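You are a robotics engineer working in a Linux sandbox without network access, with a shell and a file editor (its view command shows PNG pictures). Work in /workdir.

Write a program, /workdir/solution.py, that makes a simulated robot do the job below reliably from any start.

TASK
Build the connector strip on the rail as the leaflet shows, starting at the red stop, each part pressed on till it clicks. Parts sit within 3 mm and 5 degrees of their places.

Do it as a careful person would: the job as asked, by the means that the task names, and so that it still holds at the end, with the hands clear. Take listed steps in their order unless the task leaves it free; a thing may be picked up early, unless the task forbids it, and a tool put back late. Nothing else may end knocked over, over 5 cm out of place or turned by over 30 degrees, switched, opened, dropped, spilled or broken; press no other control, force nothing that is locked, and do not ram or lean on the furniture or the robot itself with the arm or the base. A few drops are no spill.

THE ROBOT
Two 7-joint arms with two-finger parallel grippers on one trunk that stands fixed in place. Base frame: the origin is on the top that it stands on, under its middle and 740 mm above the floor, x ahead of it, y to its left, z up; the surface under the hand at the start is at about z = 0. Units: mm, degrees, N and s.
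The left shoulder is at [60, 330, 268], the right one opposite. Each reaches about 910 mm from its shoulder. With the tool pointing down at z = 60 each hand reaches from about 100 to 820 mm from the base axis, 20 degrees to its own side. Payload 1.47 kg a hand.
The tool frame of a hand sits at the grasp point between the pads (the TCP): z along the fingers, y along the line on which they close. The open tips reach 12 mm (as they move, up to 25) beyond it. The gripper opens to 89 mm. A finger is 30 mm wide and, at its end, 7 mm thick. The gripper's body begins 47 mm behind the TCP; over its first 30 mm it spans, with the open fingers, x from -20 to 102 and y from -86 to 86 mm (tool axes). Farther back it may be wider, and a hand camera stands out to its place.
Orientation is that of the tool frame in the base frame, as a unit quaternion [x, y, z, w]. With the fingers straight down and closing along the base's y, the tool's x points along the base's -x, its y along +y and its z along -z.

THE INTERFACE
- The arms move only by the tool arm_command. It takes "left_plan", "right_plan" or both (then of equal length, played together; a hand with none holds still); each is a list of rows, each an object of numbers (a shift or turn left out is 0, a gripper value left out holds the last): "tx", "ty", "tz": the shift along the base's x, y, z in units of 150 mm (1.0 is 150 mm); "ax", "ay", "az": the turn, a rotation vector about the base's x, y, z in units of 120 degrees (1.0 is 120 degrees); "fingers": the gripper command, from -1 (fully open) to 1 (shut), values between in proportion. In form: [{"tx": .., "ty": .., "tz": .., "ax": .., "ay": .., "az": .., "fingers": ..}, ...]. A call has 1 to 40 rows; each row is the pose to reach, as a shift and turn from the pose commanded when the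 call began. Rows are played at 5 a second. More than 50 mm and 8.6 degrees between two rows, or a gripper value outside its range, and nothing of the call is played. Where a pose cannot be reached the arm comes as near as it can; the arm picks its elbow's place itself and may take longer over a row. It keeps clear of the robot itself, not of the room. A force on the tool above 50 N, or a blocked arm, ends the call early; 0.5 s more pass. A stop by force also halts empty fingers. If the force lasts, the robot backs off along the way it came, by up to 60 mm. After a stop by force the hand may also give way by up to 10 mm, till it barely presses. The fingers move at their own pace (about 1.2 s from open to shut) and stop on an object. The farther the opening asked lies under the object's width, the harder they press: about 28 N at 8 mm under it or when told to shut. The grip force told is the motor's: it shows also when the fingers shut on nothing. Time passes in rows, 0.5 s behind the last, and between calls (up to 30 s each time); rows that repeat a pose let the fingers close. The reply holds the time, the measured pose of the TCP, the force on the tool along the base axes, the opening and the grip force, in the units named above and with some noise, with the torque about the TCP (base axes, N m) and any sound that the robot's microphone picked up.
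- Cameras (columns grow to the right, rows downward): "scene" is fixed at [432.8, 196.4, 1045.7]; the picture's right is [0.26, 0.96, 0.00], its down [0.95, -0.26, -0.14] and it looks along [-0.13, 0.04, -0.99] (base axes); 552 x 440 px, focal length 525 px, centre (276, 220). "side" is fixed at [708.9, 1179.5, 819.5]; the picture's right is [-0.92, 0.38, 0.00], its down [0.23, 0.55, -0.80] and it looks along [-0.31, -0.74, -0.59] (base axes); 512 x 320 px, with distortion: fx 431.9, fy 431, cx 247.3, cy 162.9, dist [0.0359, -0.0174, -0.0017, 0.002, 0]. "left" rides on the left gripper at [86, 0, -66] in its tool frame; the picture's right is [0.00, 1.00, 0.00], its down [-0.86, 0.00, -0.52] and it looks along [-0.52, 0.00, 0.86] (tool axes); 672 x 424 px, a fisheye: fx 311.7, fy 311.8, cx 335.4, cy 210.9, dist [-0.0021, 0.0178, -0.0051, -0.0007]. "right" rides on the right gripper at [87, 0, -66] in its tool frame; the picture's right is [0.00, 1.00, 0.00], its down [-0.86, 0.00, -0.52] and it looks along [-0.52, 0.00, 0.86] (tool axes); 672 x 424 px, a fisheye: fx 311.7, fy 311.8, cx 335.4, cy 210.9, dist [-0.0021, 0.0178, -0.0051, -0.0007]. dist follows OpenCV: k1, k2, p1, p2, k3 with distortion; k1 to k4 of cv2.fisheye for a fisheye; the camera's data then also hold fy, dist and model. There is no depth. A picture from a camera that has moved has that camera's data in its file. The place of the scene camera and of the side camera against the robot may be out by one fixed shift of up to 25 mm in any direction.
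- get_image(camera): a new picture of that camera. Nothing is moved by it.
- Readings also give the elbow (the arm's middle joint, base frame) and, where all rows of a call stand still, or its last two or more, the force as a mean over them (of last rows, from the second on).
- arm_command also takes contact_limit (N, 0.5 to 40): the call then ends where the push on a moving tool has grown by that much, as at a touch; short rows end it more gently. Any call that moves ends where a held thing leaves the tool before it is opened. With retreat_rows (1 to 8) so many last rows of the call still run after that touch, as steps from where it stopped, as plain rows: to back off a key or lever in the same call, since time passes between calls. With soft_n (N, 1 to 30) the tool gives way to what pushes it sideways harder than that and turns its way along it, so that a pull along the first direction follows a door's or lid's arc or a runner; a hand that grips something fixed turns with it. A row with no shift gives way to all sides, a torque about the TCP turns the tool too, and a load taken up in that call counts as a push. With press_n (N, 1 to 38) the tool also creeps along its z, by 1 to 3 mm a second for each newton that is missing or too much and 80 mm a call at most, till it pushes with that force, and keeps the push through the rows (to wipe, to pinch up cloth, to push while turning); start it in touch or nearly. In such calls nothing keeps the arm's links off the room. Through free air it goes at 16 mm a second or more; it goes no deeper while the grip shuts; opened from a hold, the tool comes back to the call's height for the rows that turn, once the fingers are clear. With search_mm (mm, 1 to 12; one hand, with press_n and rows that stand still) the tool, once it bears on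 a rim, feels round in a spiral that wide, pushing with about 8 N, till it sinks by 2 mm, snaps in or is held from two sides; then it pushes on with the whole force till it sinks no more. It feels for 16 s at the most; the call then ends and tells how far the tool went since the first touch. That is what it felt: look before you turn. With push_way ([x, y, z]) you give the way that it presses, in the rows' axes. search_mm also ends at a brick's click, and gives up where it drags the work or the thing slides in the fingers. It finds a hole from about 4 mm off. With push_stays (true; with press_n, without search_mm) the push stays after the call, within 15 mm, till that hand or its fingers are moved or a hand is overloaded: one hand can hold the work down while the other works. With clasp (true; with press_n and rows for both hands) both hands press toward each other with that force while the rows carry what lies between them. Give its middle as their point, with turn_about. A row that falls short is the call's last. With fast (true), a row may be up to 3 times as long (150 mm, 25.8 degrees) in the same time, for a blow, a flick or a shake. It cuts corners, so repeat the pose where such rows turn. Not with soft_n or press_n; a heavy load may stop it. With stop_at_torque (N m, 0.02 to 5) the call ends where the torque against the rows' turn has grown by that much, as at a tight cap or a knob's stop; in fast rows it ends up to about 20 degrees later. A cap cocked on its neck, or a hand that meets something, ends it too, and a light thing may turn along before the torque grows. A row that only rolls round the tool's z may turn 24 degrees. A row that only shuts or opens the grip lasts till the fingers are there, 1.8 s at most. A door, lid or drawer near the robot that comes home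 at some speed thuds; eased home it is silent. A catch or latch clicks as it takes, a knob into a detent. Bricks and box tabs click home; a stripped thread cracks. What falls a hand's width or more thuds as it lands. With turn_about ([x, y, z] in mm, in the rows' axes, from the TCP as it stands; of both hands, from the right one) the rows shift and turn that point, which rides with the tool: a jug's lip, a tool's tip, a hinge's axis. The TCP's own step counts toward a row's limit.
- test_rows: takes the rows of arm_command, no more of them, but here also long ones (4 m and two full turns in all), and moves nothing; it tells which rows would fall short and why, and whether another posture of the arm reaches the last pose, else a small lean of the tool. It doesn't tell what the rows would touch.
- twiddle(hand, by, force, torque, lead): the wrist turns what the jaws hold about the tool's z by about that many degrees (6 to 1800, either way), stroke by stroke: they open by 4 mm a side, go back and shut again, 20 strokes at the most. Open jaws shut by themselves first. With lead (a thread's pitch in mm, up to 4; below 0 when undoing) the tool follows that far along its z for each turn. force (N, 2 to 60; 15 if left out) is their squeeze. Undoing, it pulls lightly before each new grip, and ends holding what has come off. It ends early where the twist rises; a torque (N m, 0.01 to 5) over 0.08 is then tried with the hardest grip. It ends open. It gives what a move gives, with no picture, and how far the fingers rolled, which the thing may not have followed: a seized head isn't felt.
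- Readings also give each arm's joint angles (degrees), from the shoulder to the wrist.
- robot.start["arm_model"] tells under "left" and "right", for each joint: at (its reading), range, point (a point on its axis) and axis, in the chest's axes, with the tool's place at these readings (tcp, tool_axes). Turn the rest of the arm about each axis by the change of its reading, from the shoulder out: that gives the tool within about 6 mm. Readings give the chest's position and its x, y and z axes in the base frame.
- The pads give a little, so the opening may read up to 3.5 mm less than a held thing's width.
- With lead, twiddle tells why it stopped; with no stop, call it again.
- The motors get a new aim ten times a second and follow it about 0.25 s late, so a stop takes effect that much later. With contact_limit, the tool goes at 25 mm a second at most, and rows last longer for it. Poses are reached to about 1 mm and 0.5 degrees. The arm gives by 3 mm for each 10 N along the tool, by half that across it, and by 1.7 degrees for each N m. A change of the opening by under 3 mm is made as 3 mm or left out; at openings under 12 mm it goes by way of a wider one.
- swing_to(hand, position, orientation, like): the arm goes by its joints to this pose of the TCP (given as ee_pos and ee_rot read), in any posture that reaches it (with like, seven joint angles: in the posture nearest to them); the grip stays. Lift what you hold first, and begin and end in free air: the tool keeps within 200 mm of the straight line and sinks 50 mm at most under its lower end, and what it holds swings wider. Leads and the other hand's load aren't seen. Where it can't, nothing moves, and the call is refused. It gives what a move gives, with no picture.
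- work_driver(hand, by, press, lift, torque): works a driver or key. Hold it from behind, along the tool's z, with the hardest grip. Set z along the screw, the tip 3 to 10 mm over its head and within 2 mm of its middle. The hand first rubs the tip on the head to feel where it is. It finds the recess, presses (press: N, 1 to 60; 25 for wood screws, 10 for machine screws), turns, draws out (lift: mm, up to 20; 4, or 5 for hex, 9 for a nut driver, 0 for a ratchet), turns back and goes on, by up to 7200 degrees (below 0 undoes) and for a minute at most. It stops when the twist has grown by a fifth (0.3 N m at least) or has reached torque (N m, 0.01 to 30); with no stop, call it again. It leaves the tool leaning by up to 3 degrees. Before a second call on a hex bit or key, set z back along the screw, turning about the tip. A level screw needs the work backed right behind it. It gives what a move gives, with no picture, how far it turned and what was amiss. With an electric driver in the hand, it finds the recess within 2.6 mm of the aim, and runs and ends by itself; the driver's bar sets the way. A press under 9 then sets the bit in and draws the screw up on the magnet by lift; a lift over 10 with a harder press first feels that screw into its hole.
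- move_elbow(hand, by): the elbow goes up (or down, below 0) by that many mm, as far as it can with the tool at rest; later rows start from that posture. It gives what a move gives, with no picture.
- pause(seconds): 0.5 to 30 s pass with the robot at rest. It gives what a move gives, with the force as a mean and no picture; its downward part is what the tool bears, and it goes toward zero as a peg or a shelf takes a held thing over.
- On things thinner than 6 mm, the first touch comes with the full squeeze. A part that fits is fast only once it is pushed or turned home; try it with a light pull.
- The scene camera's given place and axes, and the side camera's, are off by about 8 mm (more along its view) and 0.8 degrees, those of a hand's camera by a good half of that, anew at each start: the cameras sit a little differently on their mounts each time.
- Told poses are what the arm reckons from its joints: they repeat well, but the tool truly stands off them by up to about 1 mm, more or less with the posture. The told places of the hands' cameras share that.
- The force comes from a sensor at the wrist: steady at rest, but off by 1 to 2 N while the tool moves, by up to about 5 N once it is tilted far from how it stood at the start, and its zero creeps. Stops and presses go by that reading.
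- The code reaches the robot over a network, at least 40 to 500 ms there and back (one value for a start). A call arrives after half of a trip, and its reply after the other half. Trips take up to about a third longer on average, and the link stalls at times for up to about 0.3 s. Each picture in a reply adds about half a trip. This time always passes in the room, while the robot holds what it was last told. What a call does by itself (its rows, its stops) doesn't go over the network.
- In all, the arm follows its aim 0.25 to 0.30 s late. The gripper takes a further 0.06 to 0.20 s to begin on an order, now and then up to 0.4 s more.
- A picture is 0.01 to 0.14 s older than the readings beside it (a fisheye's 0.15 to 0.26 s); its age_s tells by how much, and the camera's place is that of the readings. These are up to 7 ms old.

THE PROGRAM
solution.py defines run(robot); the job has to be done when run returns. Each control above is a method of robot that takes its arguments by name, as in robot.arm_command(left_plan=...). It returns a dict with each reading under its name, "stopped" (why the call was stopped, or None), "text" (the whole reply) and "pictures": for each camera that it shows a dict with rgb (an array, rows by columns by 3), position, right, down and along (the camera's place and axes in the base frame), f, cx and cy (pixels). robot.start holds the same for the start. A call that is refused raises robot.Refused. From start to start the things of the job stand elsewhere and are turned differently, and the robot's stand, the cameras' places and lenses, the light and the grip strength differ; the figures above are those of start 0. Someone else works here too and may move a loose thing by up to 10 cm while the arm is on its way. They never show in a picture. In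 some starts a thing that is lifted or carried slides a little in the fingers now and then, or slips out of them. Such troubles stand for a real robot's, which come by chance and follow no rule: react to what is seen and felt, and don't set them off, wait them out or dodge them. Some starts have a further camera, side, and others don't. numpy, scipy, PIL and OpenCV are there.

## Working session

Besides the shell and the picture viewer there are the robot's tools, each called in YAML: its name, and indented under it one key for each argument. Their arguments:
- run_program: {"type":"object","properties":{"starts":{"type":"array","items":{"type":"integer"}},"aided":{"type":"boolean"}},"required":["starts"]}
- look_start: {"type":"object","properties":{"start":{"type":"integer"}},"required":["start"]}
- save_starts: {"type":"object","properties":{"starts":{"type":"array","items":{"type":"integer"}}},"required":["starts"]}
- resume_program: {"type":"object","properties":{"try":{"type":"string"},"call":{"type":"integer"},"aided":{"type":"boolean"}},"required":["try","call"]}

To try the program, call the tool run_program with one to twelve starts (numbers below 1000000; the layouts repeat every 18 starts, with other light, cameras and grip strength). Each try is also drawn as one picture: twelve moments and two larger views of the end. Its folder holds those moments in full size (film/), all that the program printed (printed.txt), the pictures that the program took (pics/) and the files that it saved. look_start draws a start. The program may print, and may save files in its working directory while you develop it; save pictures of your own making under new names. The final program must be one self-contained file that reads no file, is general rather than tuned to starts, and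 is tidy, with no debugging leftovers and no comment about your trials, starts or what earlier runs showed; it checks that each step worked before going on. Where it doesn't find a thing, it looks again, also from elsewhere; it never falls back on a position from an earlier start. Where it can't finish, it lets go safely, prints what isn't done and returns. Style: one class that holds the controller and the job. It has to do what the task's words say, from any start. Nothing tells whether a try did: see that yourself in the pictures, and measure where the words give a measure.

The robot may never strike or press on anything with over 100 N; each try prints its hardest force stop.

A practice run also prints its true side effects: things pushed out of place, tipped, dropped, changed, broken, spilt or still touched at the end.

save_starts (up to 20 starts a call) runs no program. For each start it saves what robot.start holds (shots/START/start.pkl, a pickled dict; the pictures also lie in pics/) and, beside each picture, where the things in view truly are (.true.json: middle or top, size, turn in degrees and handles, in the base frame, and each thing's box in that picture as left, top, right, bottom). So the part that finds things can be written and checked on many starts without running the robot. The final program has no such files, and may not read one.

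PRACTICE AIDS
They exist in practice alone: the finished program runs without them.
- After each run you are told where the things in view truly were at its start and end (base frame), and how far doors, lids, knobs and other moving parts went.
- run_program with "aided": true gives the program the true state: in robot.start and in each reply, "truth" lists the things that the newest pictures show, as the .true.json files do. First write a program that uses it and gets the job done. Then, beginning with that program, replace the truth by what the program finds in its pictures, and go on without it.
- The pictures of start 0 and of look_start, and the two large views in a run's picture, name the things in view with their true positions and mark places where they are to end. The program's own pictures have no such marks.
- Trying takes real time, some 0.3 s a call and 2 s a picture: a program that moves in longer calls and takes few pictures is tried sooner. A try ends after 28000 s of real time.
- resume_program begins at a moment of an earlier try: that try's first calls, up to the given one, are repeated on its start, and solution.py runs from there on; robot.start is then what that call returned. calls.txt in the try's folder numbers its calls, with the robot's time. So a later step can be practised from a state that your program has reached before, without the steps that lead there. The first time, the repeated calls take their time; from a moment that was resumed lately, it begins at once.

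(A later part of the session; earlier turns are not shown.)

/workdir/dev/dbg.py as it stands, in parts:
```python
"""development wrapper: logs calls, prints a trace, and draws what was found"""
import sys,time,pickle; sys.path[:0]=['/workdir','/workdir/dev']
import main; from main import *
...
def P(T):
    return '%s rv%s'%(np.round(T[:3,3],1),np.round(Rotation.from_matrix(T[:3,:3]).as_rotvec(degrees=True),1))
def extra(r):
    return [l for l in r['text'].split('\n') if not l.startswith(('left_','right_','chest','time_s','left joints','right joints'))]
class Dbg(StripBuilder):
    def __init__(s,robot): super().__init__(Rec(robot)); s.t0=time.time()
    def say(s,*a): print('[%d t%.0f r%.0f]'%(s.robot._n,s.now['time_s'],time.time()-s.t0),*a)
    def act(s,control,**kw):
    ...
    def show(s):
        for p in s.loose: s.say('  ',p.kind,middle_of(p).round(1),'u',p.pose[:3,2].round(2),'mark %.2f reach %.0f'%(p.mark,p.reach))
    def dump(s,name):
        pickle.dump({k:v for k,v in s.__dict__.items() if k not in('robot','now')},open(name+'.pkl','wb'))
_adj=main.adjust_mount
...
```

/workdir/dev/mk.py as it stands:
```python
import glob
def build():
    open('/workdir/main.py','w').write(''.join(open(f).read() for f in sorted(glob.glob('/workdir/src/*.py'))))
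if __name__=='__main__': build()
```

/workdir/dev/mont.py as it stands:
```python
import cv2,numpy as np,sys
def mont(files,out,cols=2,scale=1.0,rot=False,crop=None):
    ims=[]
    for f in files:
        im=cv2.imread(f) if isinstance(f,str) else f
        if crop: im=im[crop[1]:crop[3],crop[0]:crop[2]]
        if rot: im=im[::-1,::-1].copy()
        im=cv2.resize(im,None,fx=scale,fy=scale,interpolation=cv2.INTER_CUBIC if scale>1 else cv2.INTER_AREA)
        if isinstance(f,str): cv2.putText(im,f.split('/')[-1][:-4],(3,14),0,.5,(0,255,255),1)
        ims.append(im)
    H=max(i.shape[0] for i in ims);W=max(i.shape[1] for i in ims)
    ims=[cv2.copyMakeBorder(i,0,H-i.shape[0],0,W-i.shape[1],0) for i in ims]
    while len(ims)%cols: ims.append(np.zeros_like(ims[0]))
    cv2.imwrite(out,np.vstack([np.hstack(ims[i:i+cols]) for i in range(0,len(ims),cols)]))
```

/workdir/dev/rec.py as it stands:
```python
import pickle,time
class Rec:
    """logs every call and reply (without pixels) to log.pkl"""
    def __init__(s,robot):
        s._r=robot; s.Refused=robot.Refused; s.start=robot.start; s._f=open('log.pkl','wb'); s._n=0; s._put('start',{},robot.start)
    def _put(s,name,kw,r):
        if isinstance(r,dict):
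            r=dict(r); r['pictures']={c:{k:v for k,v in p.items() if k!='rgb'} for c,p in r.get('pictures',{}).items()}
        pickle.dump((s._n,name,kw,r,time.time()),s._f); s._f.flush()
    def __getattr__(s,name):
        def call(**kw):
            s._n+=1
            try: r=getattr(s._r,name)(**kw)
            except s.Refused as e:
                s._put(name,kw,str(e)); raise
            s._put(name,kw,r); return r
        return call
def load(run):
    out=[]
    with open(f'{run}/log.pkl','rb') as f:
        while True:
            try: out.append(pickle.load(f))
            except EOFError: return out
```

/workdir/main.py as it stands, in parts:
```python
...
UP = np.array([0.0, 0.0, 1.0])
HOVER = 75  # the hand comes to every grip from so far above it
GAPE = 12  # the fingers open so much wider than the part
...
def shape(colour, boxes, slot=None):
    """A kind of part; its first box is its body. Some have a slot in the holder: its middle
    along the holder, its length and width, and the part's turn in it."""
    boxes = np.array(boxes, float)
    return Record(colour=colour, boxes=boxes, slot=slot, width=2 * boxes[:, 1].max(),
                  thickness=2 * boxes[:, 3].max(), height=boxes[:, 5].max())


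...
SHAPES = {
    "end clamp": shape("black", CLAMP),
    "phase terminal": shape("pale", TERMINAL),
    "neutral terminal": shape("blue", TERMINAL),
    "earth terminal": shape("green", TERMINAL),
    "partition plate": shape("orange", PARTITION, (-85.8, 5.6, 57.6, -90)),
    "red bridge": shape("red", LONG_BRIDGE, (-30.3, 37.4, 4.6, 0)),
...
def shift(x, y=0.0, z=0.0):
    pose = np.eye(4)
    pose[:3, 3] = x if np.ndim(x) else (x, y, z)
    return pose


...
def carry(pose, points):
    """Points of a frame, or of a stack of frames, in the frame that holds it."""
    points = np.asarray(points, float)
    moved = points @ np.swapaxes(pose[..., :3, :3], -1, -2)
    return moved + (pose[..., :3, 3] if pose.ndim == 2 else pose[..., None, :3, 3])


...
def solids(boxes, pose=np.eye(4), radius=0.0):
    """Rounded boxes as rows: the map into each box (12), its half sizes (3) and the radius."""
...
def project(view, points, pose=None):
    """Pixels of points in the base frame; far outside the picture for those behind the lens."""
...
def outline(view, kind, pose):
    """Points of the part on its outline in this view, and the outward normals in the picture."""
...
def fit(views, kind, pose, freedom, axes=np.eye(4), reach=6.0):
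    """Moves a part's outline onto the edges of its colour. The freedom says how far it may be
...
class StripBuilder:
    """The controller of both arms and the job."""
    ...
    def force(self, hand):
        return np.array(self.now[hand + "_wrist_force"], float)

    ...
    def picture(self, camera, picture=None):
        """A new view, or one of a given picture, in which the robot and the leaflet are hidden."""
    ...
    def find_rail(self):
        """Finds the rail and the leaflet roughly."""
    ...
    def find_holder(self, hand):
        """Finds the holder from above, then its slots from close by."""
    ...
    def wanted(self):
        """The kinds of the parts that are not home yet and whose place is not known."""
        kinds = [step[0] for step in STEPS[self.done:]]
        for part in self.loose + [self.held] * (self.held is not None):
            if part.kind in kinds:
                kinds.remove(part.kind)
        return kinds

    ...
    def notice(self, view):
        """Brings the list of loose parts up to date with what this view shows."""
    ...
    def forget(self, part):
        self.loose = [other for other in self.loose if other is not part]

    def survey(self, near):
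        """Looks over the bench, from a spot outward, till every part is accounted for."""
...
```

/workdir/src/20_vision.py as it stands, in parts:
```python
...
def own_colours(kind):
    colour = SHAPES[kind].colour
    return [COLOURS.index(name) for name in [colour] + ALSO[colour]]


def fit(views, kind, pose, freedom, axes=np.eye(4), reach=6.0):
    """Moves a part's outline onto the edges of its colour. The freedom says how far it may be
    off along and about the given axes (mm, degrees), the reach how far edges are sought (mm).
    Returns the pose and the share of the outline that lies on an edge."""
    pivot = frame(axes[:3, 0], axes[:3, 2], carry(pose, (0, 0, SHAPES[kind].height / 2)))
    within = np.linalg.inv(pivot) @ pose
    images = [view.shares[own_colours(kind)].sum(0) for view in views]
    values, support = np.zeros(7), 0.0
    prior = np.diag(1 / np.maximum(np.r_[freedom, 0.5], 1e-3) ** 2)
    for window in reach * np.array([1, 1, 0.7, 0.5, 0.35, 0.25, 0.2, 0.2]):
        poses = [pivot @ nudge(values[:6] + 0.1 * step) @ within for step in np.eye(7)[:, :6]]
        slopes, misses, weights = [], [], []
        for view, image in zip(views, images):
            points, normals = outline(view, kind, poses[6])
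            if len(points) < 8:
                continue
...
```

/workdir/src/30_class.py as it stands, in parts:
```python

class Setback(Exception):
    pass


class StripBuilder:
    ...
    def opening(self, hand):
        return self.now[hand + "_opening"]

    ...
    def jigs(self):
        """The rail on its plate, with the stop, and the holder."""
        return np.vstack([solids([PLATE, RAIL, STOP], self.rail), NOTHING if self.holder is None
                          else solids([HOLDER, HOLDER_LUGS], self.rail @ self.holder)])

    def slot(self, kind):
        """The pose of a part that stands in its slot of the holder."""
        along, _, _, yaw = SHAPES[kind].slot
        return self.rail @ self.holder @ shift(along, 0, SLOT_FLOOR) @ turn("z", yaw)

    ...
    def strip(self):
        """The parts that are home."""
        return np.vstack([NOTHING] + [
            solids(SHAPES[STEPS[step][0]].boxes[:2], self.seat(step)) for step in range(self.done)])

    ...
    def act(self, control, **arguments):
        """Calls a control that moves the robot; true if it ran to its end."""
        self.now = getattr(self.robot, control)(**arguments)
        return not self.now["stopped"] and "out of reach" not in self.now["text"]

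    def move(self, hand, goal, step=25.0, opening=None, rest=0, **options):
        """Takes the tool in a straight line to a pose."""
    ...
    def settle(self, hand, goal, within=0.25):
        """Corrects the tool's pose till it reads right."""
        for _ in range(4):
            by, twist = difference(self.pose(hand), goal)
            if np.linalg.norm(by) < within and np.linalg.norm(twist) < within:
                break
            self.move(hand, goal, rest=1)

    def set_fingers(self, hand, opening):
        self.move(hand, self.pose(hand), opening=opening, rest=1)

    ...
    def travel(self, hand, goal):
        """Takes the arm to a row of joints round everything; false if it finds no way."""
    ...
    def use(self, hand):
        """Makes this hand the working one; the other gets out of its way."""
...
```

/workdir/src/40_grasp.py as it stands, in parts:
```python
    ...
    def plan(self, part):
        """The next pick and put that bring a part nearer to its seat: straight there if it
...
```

```bash
cd /workdir && cat > src/50_handle.py <<'E'

    # Handling

    def sight(self, hand):
        """A view through the hand's camera once it has come to rest."""
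        self.act("pause", seconds=0.5)
        return self.picture(hand)

    def measure_loose(self, hand, part):
        """Measures a loose part from where the hand is; false if it does not lie there."""
        view = self.sight(hand)
        view.screens = np.vstack([view.screens, self.jigs(), self.strip()] + [
            solids(SHAPES[other.kind].boxes, other.pose) for other in self.loose if other is not part])
        pose, support = fit([view], part.kind, part.pose, (5, 5, 0, 0, 0, 8))
        if support > 0.5:
            part.pose = pose
        return support > 0.5

    def measure_held(self, hand):
        """Measures how the part lies between the fingers; false if it is not there."""
        view, tool = self.sight(hand), self.pose(hand)
        pose, support = fit([view], self.held.kind, tool @ self.held.pose,
                            (3, 0.3, 3, 0.5, 6, 0.5), tool, 4)
        if support > 0.4:
            self.held.pose = np.linalg.inv(tool) @ pose
        return support > 0.4

    def pick(self, part, station):
        """Takes up a loose part with the station's grip."""
        hand, grip = station.hand, station.grip
        self.use(hand)
        self.set_fingers(hand, grip.width + GAPE)
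        if not self.travel(hand, station.joints):
            raise Setback("no way to the part")
        part.pose = station.place
        if not self.measure_loose(hand, part):
            raise Setback("the part is not where it was")
        goal = part.pose @ grip.tool
        self.move(hand, shift(0, 0, 40) @ goal)
        self.measure_loose(hand, part)
        goal = part.pose @ grip.tool
        self.settle(hand, shift(0, 0, 40) @ goal, 0.6)
        if not self.move(hand, goal, 5, rest=1, contact_limit=6):
            raise Setback("the fingers touched something")
        self.settle(hand, goal, 0.5)
        self.set_fingers(hand, max(0, grip.width - 12))
        if not -4.5 < self.opening(hand) - grip.width < 2:
            raise Setback("the fingers missed the part")
        self.held = Record(kind=part.kind, pose=np.linalg.inv(self.pose(hand)) @ part.pose)
        self.forget(part)
        self.move(hand, shift(0, 0, HOVER) @ self.pose(hand), 15)
        if not self.measure_held(hand):
            raise Setback("the part is not in the fingers")

    def put(self, station, spare=0.0):
        """Sets the held part down at the station's place."""
        hand = station.hand
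        if not self.travel(hand, station.joints):
            raise Setback("no way to the place")
        if not self.measure_held(hand):
            raise Setback("the part is not in the fingers")
        goal = station.place @ np.linalg.inv(self.held.pose)
        self.move(hand, shift(0, 0, 20) @ goal, 20)
        self.settle(hand, shift(0, 0, 20) @ goal)
        self.move(hand, shift(0, 0, 4 + spare) @ goal, 6, contact_limit=5)
        self.move(hand, shift(0, 0, spare or -4) @ goal, 0.7, contact_limit=3)
        part = Record(kind=self.held.kind, pose=station.place, mark=1.0, reach=150.0)
        self.set_fingers(hand, station.grip.width + GAPE)
        self.held = None
        self.loose.append(part)
        self.move(hand, shift(0, 0, HOVER) @ self.pose(hand), 15)
        return part
E
sed -i 's/^class Setback(Exception):/class Setback(Exception):/' src/30_class.py
python dev/mk.py
cat >> dev/dbg.py <<'E'
_fit=main.fit
FITLOG=[]
def fit_(views,kind,pose,freedom,axes=np.eye(4),reach=6.0):
    o=_fit(views,kind,pose,freedom,axes,reach)
    if sys._getframe(1).f_code.co_name not in('match_blob',):
        v=views[0]; im=cv2.resize(np.clip(v.rgb,0,255).astype(np.uint8)[:,:,::-1],None,fx=3,fy=3,interpolation=cv2.INTER_CUBIC)
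        for T,c in((pose,(0,255,255)),(o[0],(255,0,255))):
            px=project(v,carry(T,outline(v,kind,T)[0]))
            for p in px: cv2.circle(im,tuple(np.rint(p*3+1).astype(int).tolist()),1,c,-1)
        c=(project(v,carry(o[0],(0,0,SHAPES[kind].height/2)))*3).astype(int); r=300
        im=cv2.copyMakeBorder(im,r,r,r,r,0); c=np.clip(c,0,np.array(im.shape[1::-1])-2*r)
        n=len(FITLOG); FITLOG.append(0); cv2.imwrite('fit%03d.jpg'%n,im[c[1]:c[1]+2*r,c[0]:c[0]+2*r])
        d=np.linalg.inv(pose)@o[0]; mid=np.array([0,0,SHAPES[kind].height/2])
        print('   fit%03d'%n,sys._getframe(1).f_code.co_name,kind,'d',(carry(d,mid)-mid).round(1),'rv',Rotation.from_matrix(d[:3,:3]).as_rotvec(degrees=True).round(1),'sup %.2f'%o[1])
    return o
main.fit=fit_
def restore(b,f):
    b.__dict__.update(pickle.load(open(f,'rb')))
E
cat > solution.py <<'E'
import sys; sys.path.insert(0,'/workdir/dev')
from dbg import *
def run(robot):
    b=Dbg(robot); b.find_rail(); b.say(P(b.rail),P(b.leaflet))
    b.use('right'); V=b.find_holder('right'); b.say('holder',P(b.holder))
    for v in V: b.notice(v)
    b.loose=[p for p in b.loose if p.kind!='partition plate']+[Record(kind='partition plate',pose=b.slot('partition plate'),mark=1,reach=100)]
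    b.survey(b.rail[:3,3]); b.show(); b.say(b.wanted()); b.dump('s0')
    part=[p for p in b.loose if p.kind=='end clamp'][0]
    for n in range(4):
        stage,pairs=b.plan(part); pick,put=pairs[0]; b.say(stage,P(pick.pose),P(put.pose))
        b.pick(part,pick); b.say('picked',b.opening(pick.hand)); b.dump('s%d'%(n+1))
        if stage=='seat': break
        part=b.put(put); b.say('put',P(part.pose))
    b.travel(put.hand,put.joints); b.measure_held(put.hand); b.say('over seat'); b.dump('seat')
E
```

```text
(no output)
```

run_program:
  starts: [1]

```text
start 1: the program crashed; ended at 220 s after 126 calls; force stops 0; side effects: ts clamp is still touched; picture: runs/010_start1/film.png
truly, at the start (base frame, mm): end clamp middle [380.0, -171.0, 6.0], turned -80.0 degrees; phase terminal middle [362.0, 132.0, 8.0], turned -177.0 degrees; phase terminal middle [288.0, 4.0, 8.0], turned 129.0 degrees; phase terminal middle [185.0, 231.0, 8.0], turned 136.0 degrees; partition plate middle [293.0, -215.0, 34.0], turned -90.0 degrees; neutral terminal middle [92.0, -445.0, 8.0], turned -119.0 degrees; neutral terminal middle [105.0, 3.0, 8.0], turned -10.0 degrees; earth terminal middle [187.0, 138.0, 8.0], turned 61.0 degrees; earth terminal middle [366.0, -446.0, 8.0], turned -31.0 degrees; end clamp middle [335.0, -99.0, 6.0], turned 13.0 degrees; plug-in bridge middle [369.0, -238.0, 4.0], turned 17.0 degrees; plug-in bridge middle [263.0, -142.0, 4.0], turned -142.0 degrees; marker tag middle [360.0, -365.0, 6.0], turned 158.0 degrees; leaflet middle [532.0, -34.0, 133.0], turned -88.0 degrees
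truly, at the end (base frame, mm): end clamp middle [380.0, -171.0, 6.0], turned -80.0 degrees; phase terminal middle [362.0, 132.0, 8.0], turned -177.0 degrees; phase terminal middle [288.0, 4.0, 8.0], turned 129.0 degrees; phase terminal middle [185.0, 231.0, 8.0], turned 136.0 degrees; partition plate middle [293.0, -215.0, 34.0], turned -90.0 degrees; neutral terminal middle [92.0, -445.0, 8.0], turned -119.0 degrees; neutral terminal middle [105.0, 3.0, 8.0], turned -10.0 degrees; earth terminal middle [187.0, 138.0, 8.0], turned 61.0 degrees; earth terminal middle [366.0, -446.0, 8.0], turned -31.0 degrees; end clamp middle [334.0, -98.0, 81.0], turned -33.0 degrees; plug-in bridge middle [369.0, -238.0, 4.0], turned 17.0 degrees; plug-in bridge middle [263.0, -142.0, 4.0], turned -142.0 degrees; marker tag middle [360.0, -365.0, 6.0], turned 158.0 degrees; leaflet middle [532.0, -34.0, 133.0], turned -88.0 degrees
ocate (300, 250, 90) [ 293.6 -298.6    0.7] rv[  0.    0.  -89.4] 0.94
[30 t42 r44] holder [201.2  94.7   0. ] rv[ 0.  -0.  -0.1]
   adjust [-2.4  1.6  7.7] rv[-0.2  0.5  0.2] 16 0.22
   adjust [-2.4  1.5  7.7] rv[-0.2  0.5  0.3] 18 0.23
[73 t114 r124] calibrated left [-2.4  1.5  7.7] rv[-0.2  0.5  0.3] rail [ 194.9 -100.     0. ] rv[  0.    0.  -89.9]
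[114 t194 r204]    end clamp [333.8 -95.9   6. ] u [0.97 0.24 0.  ] mark 0.86 reach 311
[114 t194 r204]    neutral terminal [  94.1 -446.9    7.5] u [-0.48 -0.88 -0.  ] mark 0.94 reach 485
[114 t194 r204]    earth terminal [ 367.8 -444.4    7.5] u [ 0.86 -0.5   0.  ] mark 0.89 reach 257
[114 t194 r204]    marker tag [ 361.2 -364.     5.5] u [ 0.93 -0.36 -0.  ] mark 0.95 reach 220
[114 t194 r204]    partition plate [ 291.5 -213.5   34.2] u [0. 0. 1.] mark 1.00 reach 100
[114 t194 r204]    end clamp [ 381.9 -168.7    6. ] u [ 0.19 -0.98 -0.  ] mark 0.73 reach 404
[114 t194 r204]    neutral terminal [102.7   3.    7.5] u [ 0.99 -0.15  0.  ] mark 0.90 reach 320
[114 t194 r204]    earth terminal [183.9 140.8   7.5] u [ 0.46  0.89 -0.  ] mark 0.94 reach 338
[114 t194 r204]    phase terminal [287.    6.7   7.5] u [-0.64  0.77  0.  ] mark 0.90 reach 324
[114 t194 r204]    phase terminal [360.1 136.8   7.5] u [-1.   -0.06 -0.  ] mark 0.88 reach 379
[114 t194 r204]    phase terminal [183.3 235.4   7.5] u [-0.73  0.68  0.  ] mark 0.87 reach 421
[114 t194 r204]    red bridge [ 366.9 -240.4    4. ] u [ 0.3  -0.95  0.  ] mark 0.85 reach 398
[114 t194 r204]    blue bridge [ 264.6 -148.4    4. ] u [-0.64  0.77  0.  ] mark 0.69 reach 533
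[114 t194 r204] []
[114 t194 r214] lay [332.5 -96.2  27.3] rv[175.4  21.5 -23.1] [269.7 108.3  27.3] rv[156.7  72.2 -20.6]
   fit000 measure_loose end clamp d [-2.2 -0.   1.3] rv [-0.  -0.2  0. ] sup 0.59
   fit001 measure_loose end clamp d [-0.3 -0.  -0.6] rv [-0.  -0.4 -0. ] sup 0.60
   fit002 measure_held end clamp d [ 0.   1.5 -0.4] rv [-0.8  0.1  0.1] sup 0.33
Traceback (most recent call last):
  File "solution.py", line 12, in run
    b.pick(part,pick); b.say('picked',b.opening(pick.hand)); b.dump('s%d'%(n+1))
    ~~~~~~^^^^^^^^^^^
  File "/workdir/main.py", line 1391, in pick
    raise Setback("the part is not in the fingers")
main.Setback: the part is not in the fingers
```

```bash
cd /workdir && head -12 runs/010_start1/printed.txt | cut -c1-200; ls runs/010_start1; cat runs/010_start1/calls.txt | tail -14; python -c "
import sys; sys.path[:0]=['dev']
from mont import mont
import glob
mont(sorted(glob.glob('runs/010_start1/fit*.jpg')),'tmp/a.png',3,0.7)"
```

```text
   locate (400, 600, 180) [ 276.1 -302.1    0. ] rv[ 0.   0.  92.7] 0.33
   locate (400, 600, 180) [ 196.1 -109.8    0. ] rv[ -0.   -0.  -93.9] 0.46
   locate (400, 600, 180) [197.2 -84.    0. ] rv[ -0.   -0.  -90.1] 0.75
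   locate (300, 160, 40) [433.3 -49.9   0. ] rv[  0.    0.  -87.9] 0.96
[2 t3 r4] [197.2 -84.    0. ] rv[ -0.   -0.  -90.1] [433.3 -49.9   0. ] rv[  0.    0.  -87.9]
   locate (60, 60, 10) [ 202.2 -103.8    0. ] rv[  0.    0.  -89.6] 0.93
   adjust [ 2.1 -3.8 -5.9] rv[-0.1  0.7  0.1] 16 0.52
   adjust [ 1.8 -4.2 -5.8] rv[-0.2  0.7  0.1] 20 0.47
[24 t36 r37] calibrated right [ 1.8 -4.2 -5.8] rv[-0.2  0.7  0.1] rail [195.2 -99.4   0.7] rv[  0.    0.  -89.2]
   locate (300, 250, 90) [ 293.6 -298.6    0.7] rv[  0.    0.  -89.4] 0.94
[30 t42 r44] holder [201.2  94.7   0. ] rv[ 0.  -0.  -0.1]
   adjust [-2.4  1.6  7.7] rv[-0.2  0.5  0.2] 16 0.22
calls.txt
film
film.png
fit000.jpg
fit001.jpg
fit002.jpg
log.pkl
pics
printed.txt
s0.pkl
solution.py
112 193.6 s pause
113 193.6 s get_image
114 207.6 s arm_command
115 209.9 s swing_to
116 210.9 s pause
117 211.0 s get_image
118 212.3 s arm_command
119 213.3 s pause
120 213.4 s get_image
121 216.1 s arm_command
122 217.7 s arm_command
123 219.2 s arm_command
124 220.3 s pause
125 220.3 s get_image
```

View /workdir/tmp/a.png

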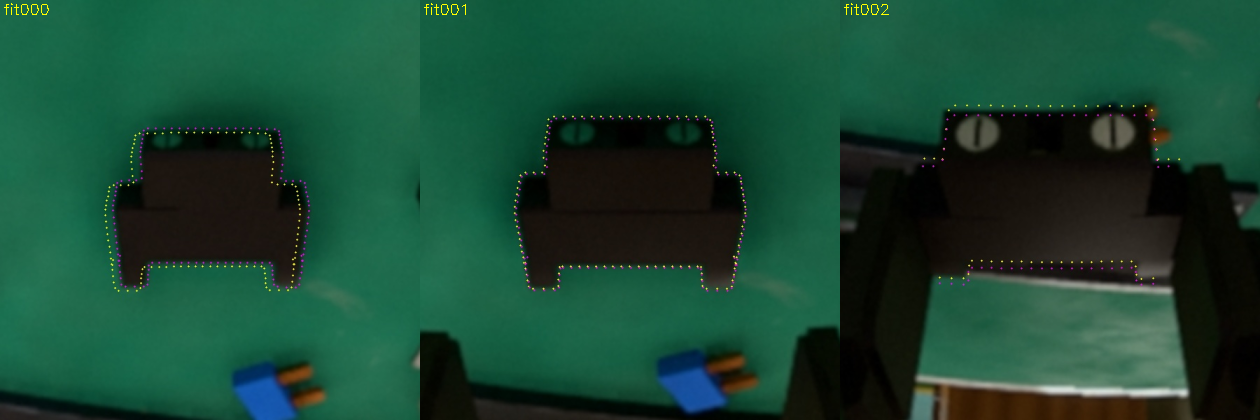

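```bash
cd /workdir && python - <<'E'
p='src/20_vision.py'; s=open(p).read()
s=s.replace("""    images = [view.shares[own_colours(kind)].sum(0) for view in views]
""","""    images = [-np.log(cv2.GaussianBlur(view.rgb[..., 1], (0, 0), 0.6) + 20) * 1.5
              if SHAPES[kind].colour == "black" else view.shares[own_colours(kind)].sum(0)
              for view in views]
""")
open(p,'w').write(s)
p='dev/dbg.py'; s=open(p).read()
s=s.replace("""    def dump(s,name):
        pickle.dump({k:v for k,v in s.__dict__.items() if k not in('robot','now')},open(name+'.pkl','wb'))""",
"""    def dump(s,name=None,**more):
        name='state_%03d'%(s.robot._n-1+s.base); s.say('dump',name)
        pickle.dump({**{k:v for k,v in s.__dict__.items() if k not in('robot','now','base','t0')},**more},open(name+'.pkl','wb'))""")
s=s.replace("s.t0=time.time()","s.t0=time.time(); s.base=0")
s=s.replace("%(s.robot._n,s.now","%(s.robot._n-1+s.base,s.now")
s=s.replace("""def restore(b,f):
    b.__dict__.update(pickle.load(open(f,'rb')))""","""def restore(b,f,call):
    d=pickle.load(open(f,'rb')); d.pop('t0',0); b.__dict__.update(d); b.base=call+1""")
open(p,'w').write(s)
E
python dev/mk.py
cat > solution.py <<'E'
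import sys; sys.path.insert(0,'/workdir/dev')
from dbg import *
class X(Dbg):
    def measure_held(s,h): super().measure_held(h); return True
def run(robot):
    b=X(robot); restore(b,'/workdir/runs/010_start1/s0.pkl',113)
    part=[p for p in b.loose if p.kind=='end clamp'][0]
    for n in range(4):
        stage,pairs=b.plan(part); pick,put=pairs[0]; b.say(stage,P(pick.pose),P(put.pose))
        b.pick(part,pick); b.say('picked',b.opening(pick.hand)); b.dump(put_=put)
        if stage=='seat': break
        part=b.put(put); b.say('put',P(part.pose)); b.dump()
    b.travel(put.hand,put.joints); b.measure_held(put.hand); b.say('over seat'); b.dump(put_=put)
E
```

```text
(no output)
```

resume_program:
  try: "010_start1"
  call: 113

```text
start 1: the program ran to its end; ended at 289 s after 70 calls; force stops 0; side effects: ts clamp is still touched; picture: runs/011_start1/film.png
truly, at the start (base frame, mm): end clamp middle [380.0, -171.0, 6.0], turned -80.0 degrees; phase terminal middle [362.0, 132.0, 8.0], turned -177.0 degrees; phase terminal middle [288.0, 4.0, 8.0], turned 129.0 degrees; phase terminal middle [185.0, 231.0, 8.0], turned 136.0 degrees; partition plate middle [293.0, -215.0, 34.0], turned -90.0 degrees; neutral terminal middle [92.0, -445.0, 8.0], turned -119.0 degrees; neutral terminal middle [105.0, 3.0, 8.0], turned -10.0 degrees; earth terminal middle [187.0, 138.0, 8.0], turned 61.0 degrees; earth terminal middle [366.0, -446.0, 8.0], turned -31.0 degrees; end clamp middle [335.0, -99.0, 6.0], turned 13.0 degrees; plug-in bridge middle [369.0, -238.0, 4.0], turned 17.0 degrees; plug-in bridge middle [263.0, -142.0, 4.0], turned -142.0 degrees; marker tag middle [360.0, -365.0, 6.0], turned 158.0 degrees; leaflet middle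 [532.0, -34.0, 133.0], turned -88.0 degrees
truly, at the end (base frame, mm): end clamp middle [380.0, -171.0, 6.0], turned -80.0 degrees; phase terminal middle [362.0, 132.0, 8.0], turned -177.0 degrees; phase terminal middle [288.0, 4.0, 8.0], turned 129.0 degrees; phase terminal middle [185.0, 231.0, 8.0], turned 136.0 degrees; partition plate middle [293.0, -215.0, 34.0], turned -90.0 degrees; neutral terminal middle [92.0, -445.0, 8.0], turned -119.0 degrees; neutral terminal middle [105.0, 3.0, 8.0], turned -10.0 degrees; earth terminal middle [187.0, 138.0, 8.0], turned 61.0 degrees; earth terminal middle [366.0, -446.0, 8.0], turned -31.0 degrees; end clamp middle [195.0, -36.0, 115.0], turned 90.0 degrees; plug-in bridge middle [369.0, -238.0, 4.0], turned 17.0 degrees; plug-in bridge middle [263.0, -142.0, 4.0], turned -142.0 degrees; marker tag middle [360.0, -365.0, 6.0], turned 158.0 degrees; leaflet middle [532.0, -34.0, 133.0], turned -88.0 degrees
[113 t193 r10] lay [332.5 -96.2  27.3] rv[175.4  21.5 -23.1] [269.7 108.3  27.3] rv[156.7  72.2 -20.6]
   fit000 measure_loose end clamp d [-2.2 -0.   1. ] rv [-0.  -0.4  0. ] sup 0.94
   fit001 measure_loose end clamp d [-0.2 -0.   0.1] rv [-0.  -0.1 -0. ] sup 0.93
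   fit002 measure_held end clamp d [ 0.3  1.1 -0.8] rv [2.  0.3 0.1] sup 0.55
[125 t219 r34] picked 50.0
[125 t219 r34] dump state_125
   fit003 measure_held end clamp d [ 0.1 -1.   0.4] rv [-3.9  0.1  0. ] sup 0.74
[135 t232 r52] arm_command ["stopped in row 9 (right hand): the force on the tool changed by as much as was asked; the commanded pose now lies on the row's line, as far along as the tool got"]
[137 t235 r54] put [256.3  92.6   6. ] rv[ 38.3 103.8 103.8]
[137 t235 r54] dump state_137
[137 t235 r55] stand [273.7 113.   28.7] rv[147.9  68.1 -39.6] [358.5 -19.9  26.8] rv[ 95.2 -87.5  54.9]
   fit004 measure_loose end clamp d [ 0.2 -0.   1.1] rv [-0.  -0.1  0. ] sup 0.99
   fit005 measure_loose end clamp d [-0.3 -0.   0.7] rv [-0.   0.1  0. ] sup 0.98
   fit006 measure_held end clamp d [ 0.   0.3 -0.3] rv [-1.7  0.   0.2] sup 0.78
[154 t254 r72] picked 50.0
[154 t254 r72] dump state_154
   fit007 measure_held end clamp d [0.1 2.2 0. ] rv [-0.3  0.   0. ] sup 0.90
[165 t268 r89] arm_command ["stopped in row 5 (right hand): the force on the tool changed by as much as was asked; the commanded pose now lies on the row's line, as far along as the tool got"]
[167 t271 r91] put [360.4 -42.5   0. ] rv[0.  0.  4.8]
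[167 t271 r91] dump state_167
[167 t271 r91] seat [361.3 -53.   53.7] rv[ 132.5 -121.8    0. ] [194.5 -46.2  71.4] rv[ 128.1 -126.4    0. ]
   fit008 measure_loose end clamp d [-0.2 -0.1 -0. ] rv [-0.  -0.   0.8] sup 0.98
   fit009 measure_loose end clamp d [-0.2  0.2 -0. ] rv [-0.  0.  0.] sup 0.96
   fit010 measure_held end clamp d [-0.  -1.1 -0.4] rv [-2.3 -0.  -0. ] sup 0.87
[180 t286 r109] picked 33.9
[180 t286 r109] dump state_180
   fit011 measure_held end clamp d [ 0.1 -0.1  0.3] rv [ 0.1 -0.1  0. ] sup 0.91
[183 t289 r115] over seat
[183 t289 r115] dump state_183
```

```bash
cd /workdir && tail -3 runs/011_start1/calls.txt; python -c "
import sys; sys.path[:0]=['dev']
from mont import mont
import glob
mont(sorted(glob.glob('runs/011_start1/fit*.jpg'))[2:],'tmp/a.png',5,0.5)"
```

```text
181 288.0 s swing_to
182 289.0 s pause
183 289.1 s get_image
```

View /workdir/tmp/a.png

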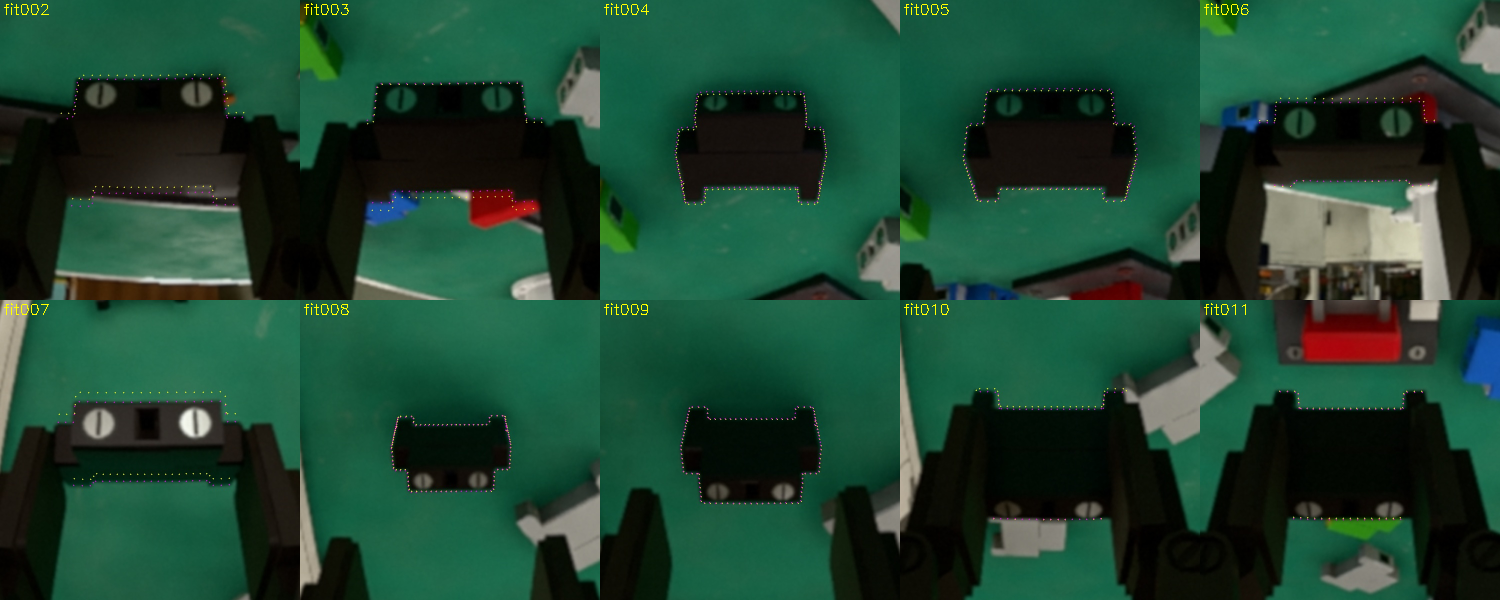

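```bash
cd /workdir && cat > solution.py <<'E'
import sys; sys.path.insert(0,'/workdir/dev')
from dbg import *
class X(Dbg):
    def measure_held(s,h): super().measure_held(h); return True
    def st(s,h,tag=''):
        Ri=np.linalg.inv(s.rail); p=Ri@s.pose(h)@s.held.pose
        s.say(tag,'part',p[:3,3].round(2),'F',(Ri[:3,:3]@s.force(h)).round(1),'T',(Ri[:3,:3]@np.array(s.now[h+'_torque'])).round(2),'op',s.opening(h))
def run(robot):
    b=X(robot); restore(b,'/workdir/runs/011_start1/state_183.pkl',183); h='right'
    goal=b.put_.place@np.linalg.inv(b.held.pose); ax=b.rail[:3,0]; ay=b.rail[:3,1]
    b.move(h,shift(UP*26+ax*1.5)@goal,20); b.settle(h,shift(UP*26+ax*1.5)@goal); b.st(h); b.measure_held(h)
    goal=b.put_.place@np.linalg.inv(b.held.pose)
    b.settle(h,shift(UP*12+ax*1.5)@goal); b.st(h); b.measure_held(h); b.dump()
    for z in np.arange(11,-9,-1.0):
        b.move(h,shift(UP*z+ax*1.0)@goal,rest=2); b.st(h,'z%.0f'%z)
        if b.force(h)[2]>38: break
    b.measure_held(h); print(b.now['text'])
E
```

```text
(no output)
```

resume_program:
  try: "011_start1"
  call: 183

```text
start 1: the program ran to its end; ended at 322 s after 31 calls; force stops 0; side effects: ts clamp is still touched; picture: runs/012_start1/film.png
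truly, at the start (base frame, mm): end clamp middle [380.0, -171.0, 6.0], turned -80.0 degrees; phase terminal middle [362.0, 132.0, 8.0], turned -177.0 degrees; phase terminal middle [288.0, 4.0, 8.0], turned 129.0 degrees; phase terminal middle [185.0, 231.0, 8.0], turned 136.0 degrees; partition plate middle [293.0, -215.0, 34.0], turned -90.0 degrees; neutral terminal middle [92.0, -445.0, 8.0], turned -119.0 degrees; neutral terminal middle [105.0, 3.0, 8.0], turned -10.0 degrees; earth terminal middle [187.0, 138.0, 8.0], turned 61.0 degrees; earth terminal middle [366.0, -446.0, 8.0], turned -31.0 degrees; end clamp middle [335.0, -99.0, 6.0], turned 13.0 degrees; plug-in bridge middle [369.0, -238.0, 4.0], turned 17.0 degrees; plug-in bridge middle [263.0, -142.0, 4.0], turned -142.0 degrees; marker tag middle [360.0, -365.0, 6.0], turned 158.0 degrees; leaflet middle [532.0, -34.0, 133.0], turned -88.0 degrees
truly, at the end (base frame, mm): end clamp middle [380.0, -171.0, 6.0], turned -80.0 degrees; phase terminal middle [362.0, 132.0, 8.0], turned -177.0 degrees; phase terminal middle [288.0, 4.0, 8.0], turned 129.0 degrees; phase terminal middle [185.0, 231.0, 8.0], turned 136.0 degrees; partition plate middle [293.0, -215.0, 34.0], turned -90.0 degrees; neutral terminal middle [92.0, -445.0, 8.0], turned -119.0 degrees; neutral terminal middle [105.0, 3.0, 8.0], turned -10.0 degrees; earth terminal middle [187.0, 138.0, 8.0], turned 61.0 degrees; earth terminal middle [366.0, -446.0, 8.0], turned -31.0 degrees; end clamp middle [195.0, -36.0, 41.0], turned 90.0 degrees; plug-in bridge middle [369.0, -238.0, 4.0], turned 17.0 degrees; plug-in bridge middle [263.0, -142.0, 4.0], turned -142.0 degrees; marker tag middle [360.0, -365.0, 6.0], turned 158.0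 degrees; leaflet middle [532.0, -34.0, 133.0], turned -88.0 degrees
  0.3] rv [ 0.4 -0.  -0. ] sup 0.38
[196 t301 r19] dump state_196
[197 t302 r21] z11 part [-62.33  -0.3   28.32] F [-0.3  0.   0.3] T [-0.   -0.06  0.  ] op 33.9
[198 t304 r23] z10 part [-62.63  -0.39  27.02] F [-0.4 -0.3  0.3] T [ 0.05 -0.08  0.  ] op 33.9
[199 t305 r25] z9 part [-63.29   0.31  26.11] F [-0.4 -0.1  0.2] T [ 0.02 -0.07  0.  ] op 33.9
[200 t306 r26] z8 part [-62.93  -0.03  24.52] F [-0.5 -0.2  0.1] T [ 0.03 -0.09  0.  ] op 33.9
[201 t307 r28] z7 part [-62.89   0.11  24.11] F [-0.1 -0.1  0.1] T [ 0.01 -0.02 -0.01] op 33.9
[202 t308 r30] z6 part [-62.53  -0.33  22.72] F [-0.1 -0.1 -0.1] T [ 0.02 -0.02 -0.01] op 33.9
[203 t310 r32] z5 part [-62.69   0.1   21.81] F [-0.2 -0.1  0.4] T [ 0.01 -0.04  0.  ] op 33.9
[204 t311 r34] z4 part [-63.23   0.09  21.42] F [-0.4 -0.8  0.3] T [-0.   -0.03  0.  ] op 33.9
[205 t312 r36] z3 part [-63.72   0.01  20.15] F [-3.3 -1.   0.2] T [-0.02  0.07  0.  ] op 33.9
[206 t313 r38] z2 part [-63.61   0.36  19.59] F [-4.  -1.2  0. ] T [0.   0.08 0.01] op 33.9
[207 t314 r40] z1 part [-63.58   0.03  19.05] F [-3.9 -0.1  2.2] T [ 0.02  0.18 -0.01] op 33.9
[208 t316 r42] z0 part [-63.96   0.38  18.62] F [-3.1 -2.6  8.2] T [-0.14  0.22  0.01] op 33.9
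[209 t317 r44] z-1 part [-63.85   0.52  18.57] F [-2.5 -2.9 13.8] T [-0.11  0.18  0.02] op 33.9
[210 t318 r47] arm_command ['heard: snap']
[210 t318 r47] z-2 part [-64.29   0.13  17.61] F [-0.6 -3.9 19.3] T [-0.31  0.38 -0.24] op 33.9
[211 t319 r49] z-3 part [-64.26  -0.03  17.57] F [ 1.9 -6.4 29.8] T [-0.2   0.36 -0.26] op 33.9
[212 t320 r52] z-4 part [-64.24  -0.01  17.48] F [ 6.1 -9.5 44.1] T [-0.33  0.26 -0.29] op 33.9
   fit002 measure_held end clamp d [ 0.  -0.3  0.2] rv [-0.6 -0.  -0. ] sup 0.34
time_s: 321.4
left_ee_pos: [-202.3, 178.6, 425.6]
left_ee_rot: [-0.018, 1.0, 0.001, -0.002]
left_wrist_force: [0.2, 0.1, -0.2]
left_mean force: [0.24, 0.19, -0.26]
left_torque: [-0.02, 0.03, 0.0]
left_opening: 88.9
left_gripper_force: 0.0
left_joint angles: [145.0, -30.3, 3.1, 112.2, 1.8, 97.9, -29.9]
left_elbow: [142.0, 391.1, 546.8]
right_ee_pos: [195.0, -45.6, 72.6]
right_ee_rot: [0.712, -0.701, 0.012, 0.013]
right_wrist_force: [-9.5, -6.0, 43.6]
right_mean force: [-9.4, -6.28, 43.89]
right_torque: [0.27, 0.34, -0.33]
right_opening: 33.9
right_gripper_force: 28.2
right_joint angles: [28.3, -14.1, 39.0, 157.7, 13.9, 36.1, 144.0]
right_elbow: [16.0, -315.9, 562.3]
chest position: [0.2, -0.0, 268.0]
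chest axes: [[1.0, 0.0, 0.0003], [0.0, 1.0, -0.0001], [-0.0003, 0.0001, 1.0]]
```

```bash
cd /workdir && head -5 runs/012_start1/printed.txt; cat > solution.py <<'E'
import sys; sys.path.insert(0,'/workdir/dev')
from dbg import *
class X(Dbg):
    def measure_held(s,h): super().measure_held(h); return True
    def act(s,control,**kw):
        ok=StripBuilder.act(s,control,**kw); e=[l for l in extra(s.now) if not l.startswith('stopped in')]
        if e and control!='pause': s.say(control,e)
        return ok
    def st(s,h,tag=''):
        Ri=np.linalg.inv(s.rail); p=Ri@s.pose(h)@s.held.pose
        s.say(tag,'part',p[:3,3].round(2),'F',(Ri[:3,:3]@s.force(h)).round(1),'T',(Ri[:3,:3]@np.array(s.now[h+'_torque'])).round(2))
def run(robot):
    b=X(robot); restore(b,'/workdir/runs/012_start1/state_196.pkl',196); h='right'
    goal=b.put_.place@np.linalg.inv(b.held.pose); ax=b.rail[:3,0]; ay=b.rail[:3,1]
    for x,y in [(1,.8),(1,1.5),(1,2.5),(1,-.8),(1,-1.5),(1,-2.5),(2,0),(3,0),(4.5,0),(7,0),(14,0)]:
        g=shift(ax*x+ay*y)@goal
        b.settle(h,shift(UP*13)@g,.3)
        ok=b.move(h,shift(UP*2.3)@g,.7,rest=2,contact_limit=6); b.st(h,'x%.1f y%.1f %s'%(x,y,ok))
        b.move(h,shift(UP*13)@g,4)
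    b.measure_held(h)
E
```

```text
[188 t294 r8]  part [-62.97  -0.27  44.04] F [-0.5 -0.2  0.2] T [ 0.03 -0.08  0.  ] op 33.9
   fit000 measure_held end clamp d [-0.   0.3 -0.3] rv [ 0. -0.  0.] sup 0.43
[194 t300 r17]  part [-62.49   0.11  28.45] F [-0.3  0.1  0.3] T [-0.01 -0.05  0.  ] op 33.9
   fit001 measure_held end clamp d [ 0.  -0.   0.3] rv [ 0.4 -0.  -0. ] sup 0.38
[196 t301 r19] dump state_196
```

resume_program:
  try: "012_start1"
  call: 196

```text
start 1: the program ran to its end; ended at 397 s after 68 calls; force stops 0; side effects: ts clamp is still touched; picture: runs/013_start1/film.png
truly, at the start (base frame, mm): end clamp middle [380.0, -171.0, 6.0], turned -80.0 degrees; phase terminal middle [362.0, 132.0, 8.0], turned -177.0 degrees; phase terminal middle [288.0, 4.0, 8.0], turned 129.0 degrees; phase terminal middle [185.0, 231.0, 8.0], turned 136.0 degrees; partition plate middle [293.0, -215.0, 34.0], turned -90.0 degrees; neutral terminal middle [92.0, -445.0, 8.0], turned -119.0 degrees; neutral terminal middle [105.0, 3.0, 8.0], turned -10.0 degrees; earth terminal middle [187.0, 138.0, 8.0], turned 61.0 degrees; earth terminal middle [366.0, -446.0, 8.0], turned -31.0 degrees; end clamp middle [335.0, -99.0, 6.0], turned 13.0 degrees; plug-in bridge middle [369.0, -238.0, 4.0], turned 17.0 degrees; plug-in bridge middle [263.0, -142.0, 4.0], turned -142.0 degrees; marker tag middle [360.0, -365.0, 6.0], turned 158.0 degrees; leaflet middle [532.0, -34.0, 133.0], turned -88.0 degrees
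truly, at the end (base frame, mm): end clamp middle [380.0, -171.0, 6.0], turned -80.0 degrees; phase terminal middle [362.0, 132.0, 8.0], turned -177.0 degrees; phase terminal middle [288.0, 4.0, 8.0], turned 129.0 degrees; phase terminal middle [185.0, 231.0, 8.0], turned 136.0 degrees; partition plate middle [293.0, -215.0, 34.0], turned -90.0 degrees; neutral terminal middle [92.0, -445.0, 8.0], turned -119.0 degrees; neutral terminal middle [105.0, 3.0, 8.0], turned -10.0 degrees; earth terminal middle [187.0, 138.0, 8.0], turned 61.0 degrees; earth terminal middle [366.0, -446.0, 8.0], turned -31.0 degrees; end clamp middle [196.0, -51.0, 54.0], turned 90.0 degrees; plug-in bridge middle [369.0, -238.0, 4.0], turned 17.0 degrees; plug-in bridge middle [263.0, -142.0, 4.0], turned -142.0 degrees; marker tag middle [360.0, -365.0, 6.0], turned 158.0 degrees; leaflet middle [532.0, -34.0, 133.0], turned -88.0 degrees
[201 t308 r11] x1.0 y0.8 False part [-61.99   0.68  24.94] F [-0.2 -0.3  0.3] T [ 0.02 -0.07  0.  ]
[207 t315 r25] x1.0 y1.5 False part [-63.02   0.74  25.38] F [-0.  -0.2  0.5] T [-0.   -0.02  0.  ]
[213 t323 r37] x1.0 y2.5 False part [-62.59   2.68  26.62] F [-0.1 -0.3  1.3] T [ 0.02 -0.08  0.01]
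[219 t332 r52] x1.0 y-0.8 True part [-63.97  -0.57  19.97] F [-2.2  1.7  0.7] T [ 0.17  0.05 -0.02]
[225 t341 r68] x1.0 y-1.5 True part [-63.92  -0.43  20.69] F [-2.   2.2  0.7] T [ 0.14  0.01 -0.03]
[231 t349 r80] x1.0 y-2.5 False part [-62.87  -0.86  24.76] F [-0.1  0.   1. ] T [ 0.08 -0.02 -0.01]
[237 t358 r91] x2.0 y0.0 True part [-61.87  -0.38  19.32] F [-0.1 -0.1  0.4] T [ 0.01 -0.02  0.  ]
[243 t368 r104] x3.0 y0.0 True part [-61.01   0.15  18.73] F [-0.4 -0.1  0.4] T [-0.   -0.06  0.  ]
[249 t377 r117] x4.5 y0.0 True part [-59.31  -0.22  19.54] F [-0.4 -0.3  0.2] T [ 0.05 -0.07  0.  ]
[255 t386 r128] x7.0 y0.0 True part [-56.25  -0.21  19.21] F [ 0.1 -1.   0.2] T [-0.01 -0.05  0.01]
[261 t394 r140] x14.0 y0.0 False part [-50.63   0.17  24.48] F [ 0.1 -0.6  0.4] T [ 0.05 -0.02  0.01]
   fit000 measure_held end clamp d [ 0.  -0.6  0.5] rv [-0.5 -0.   0. ] sup 0.73
```

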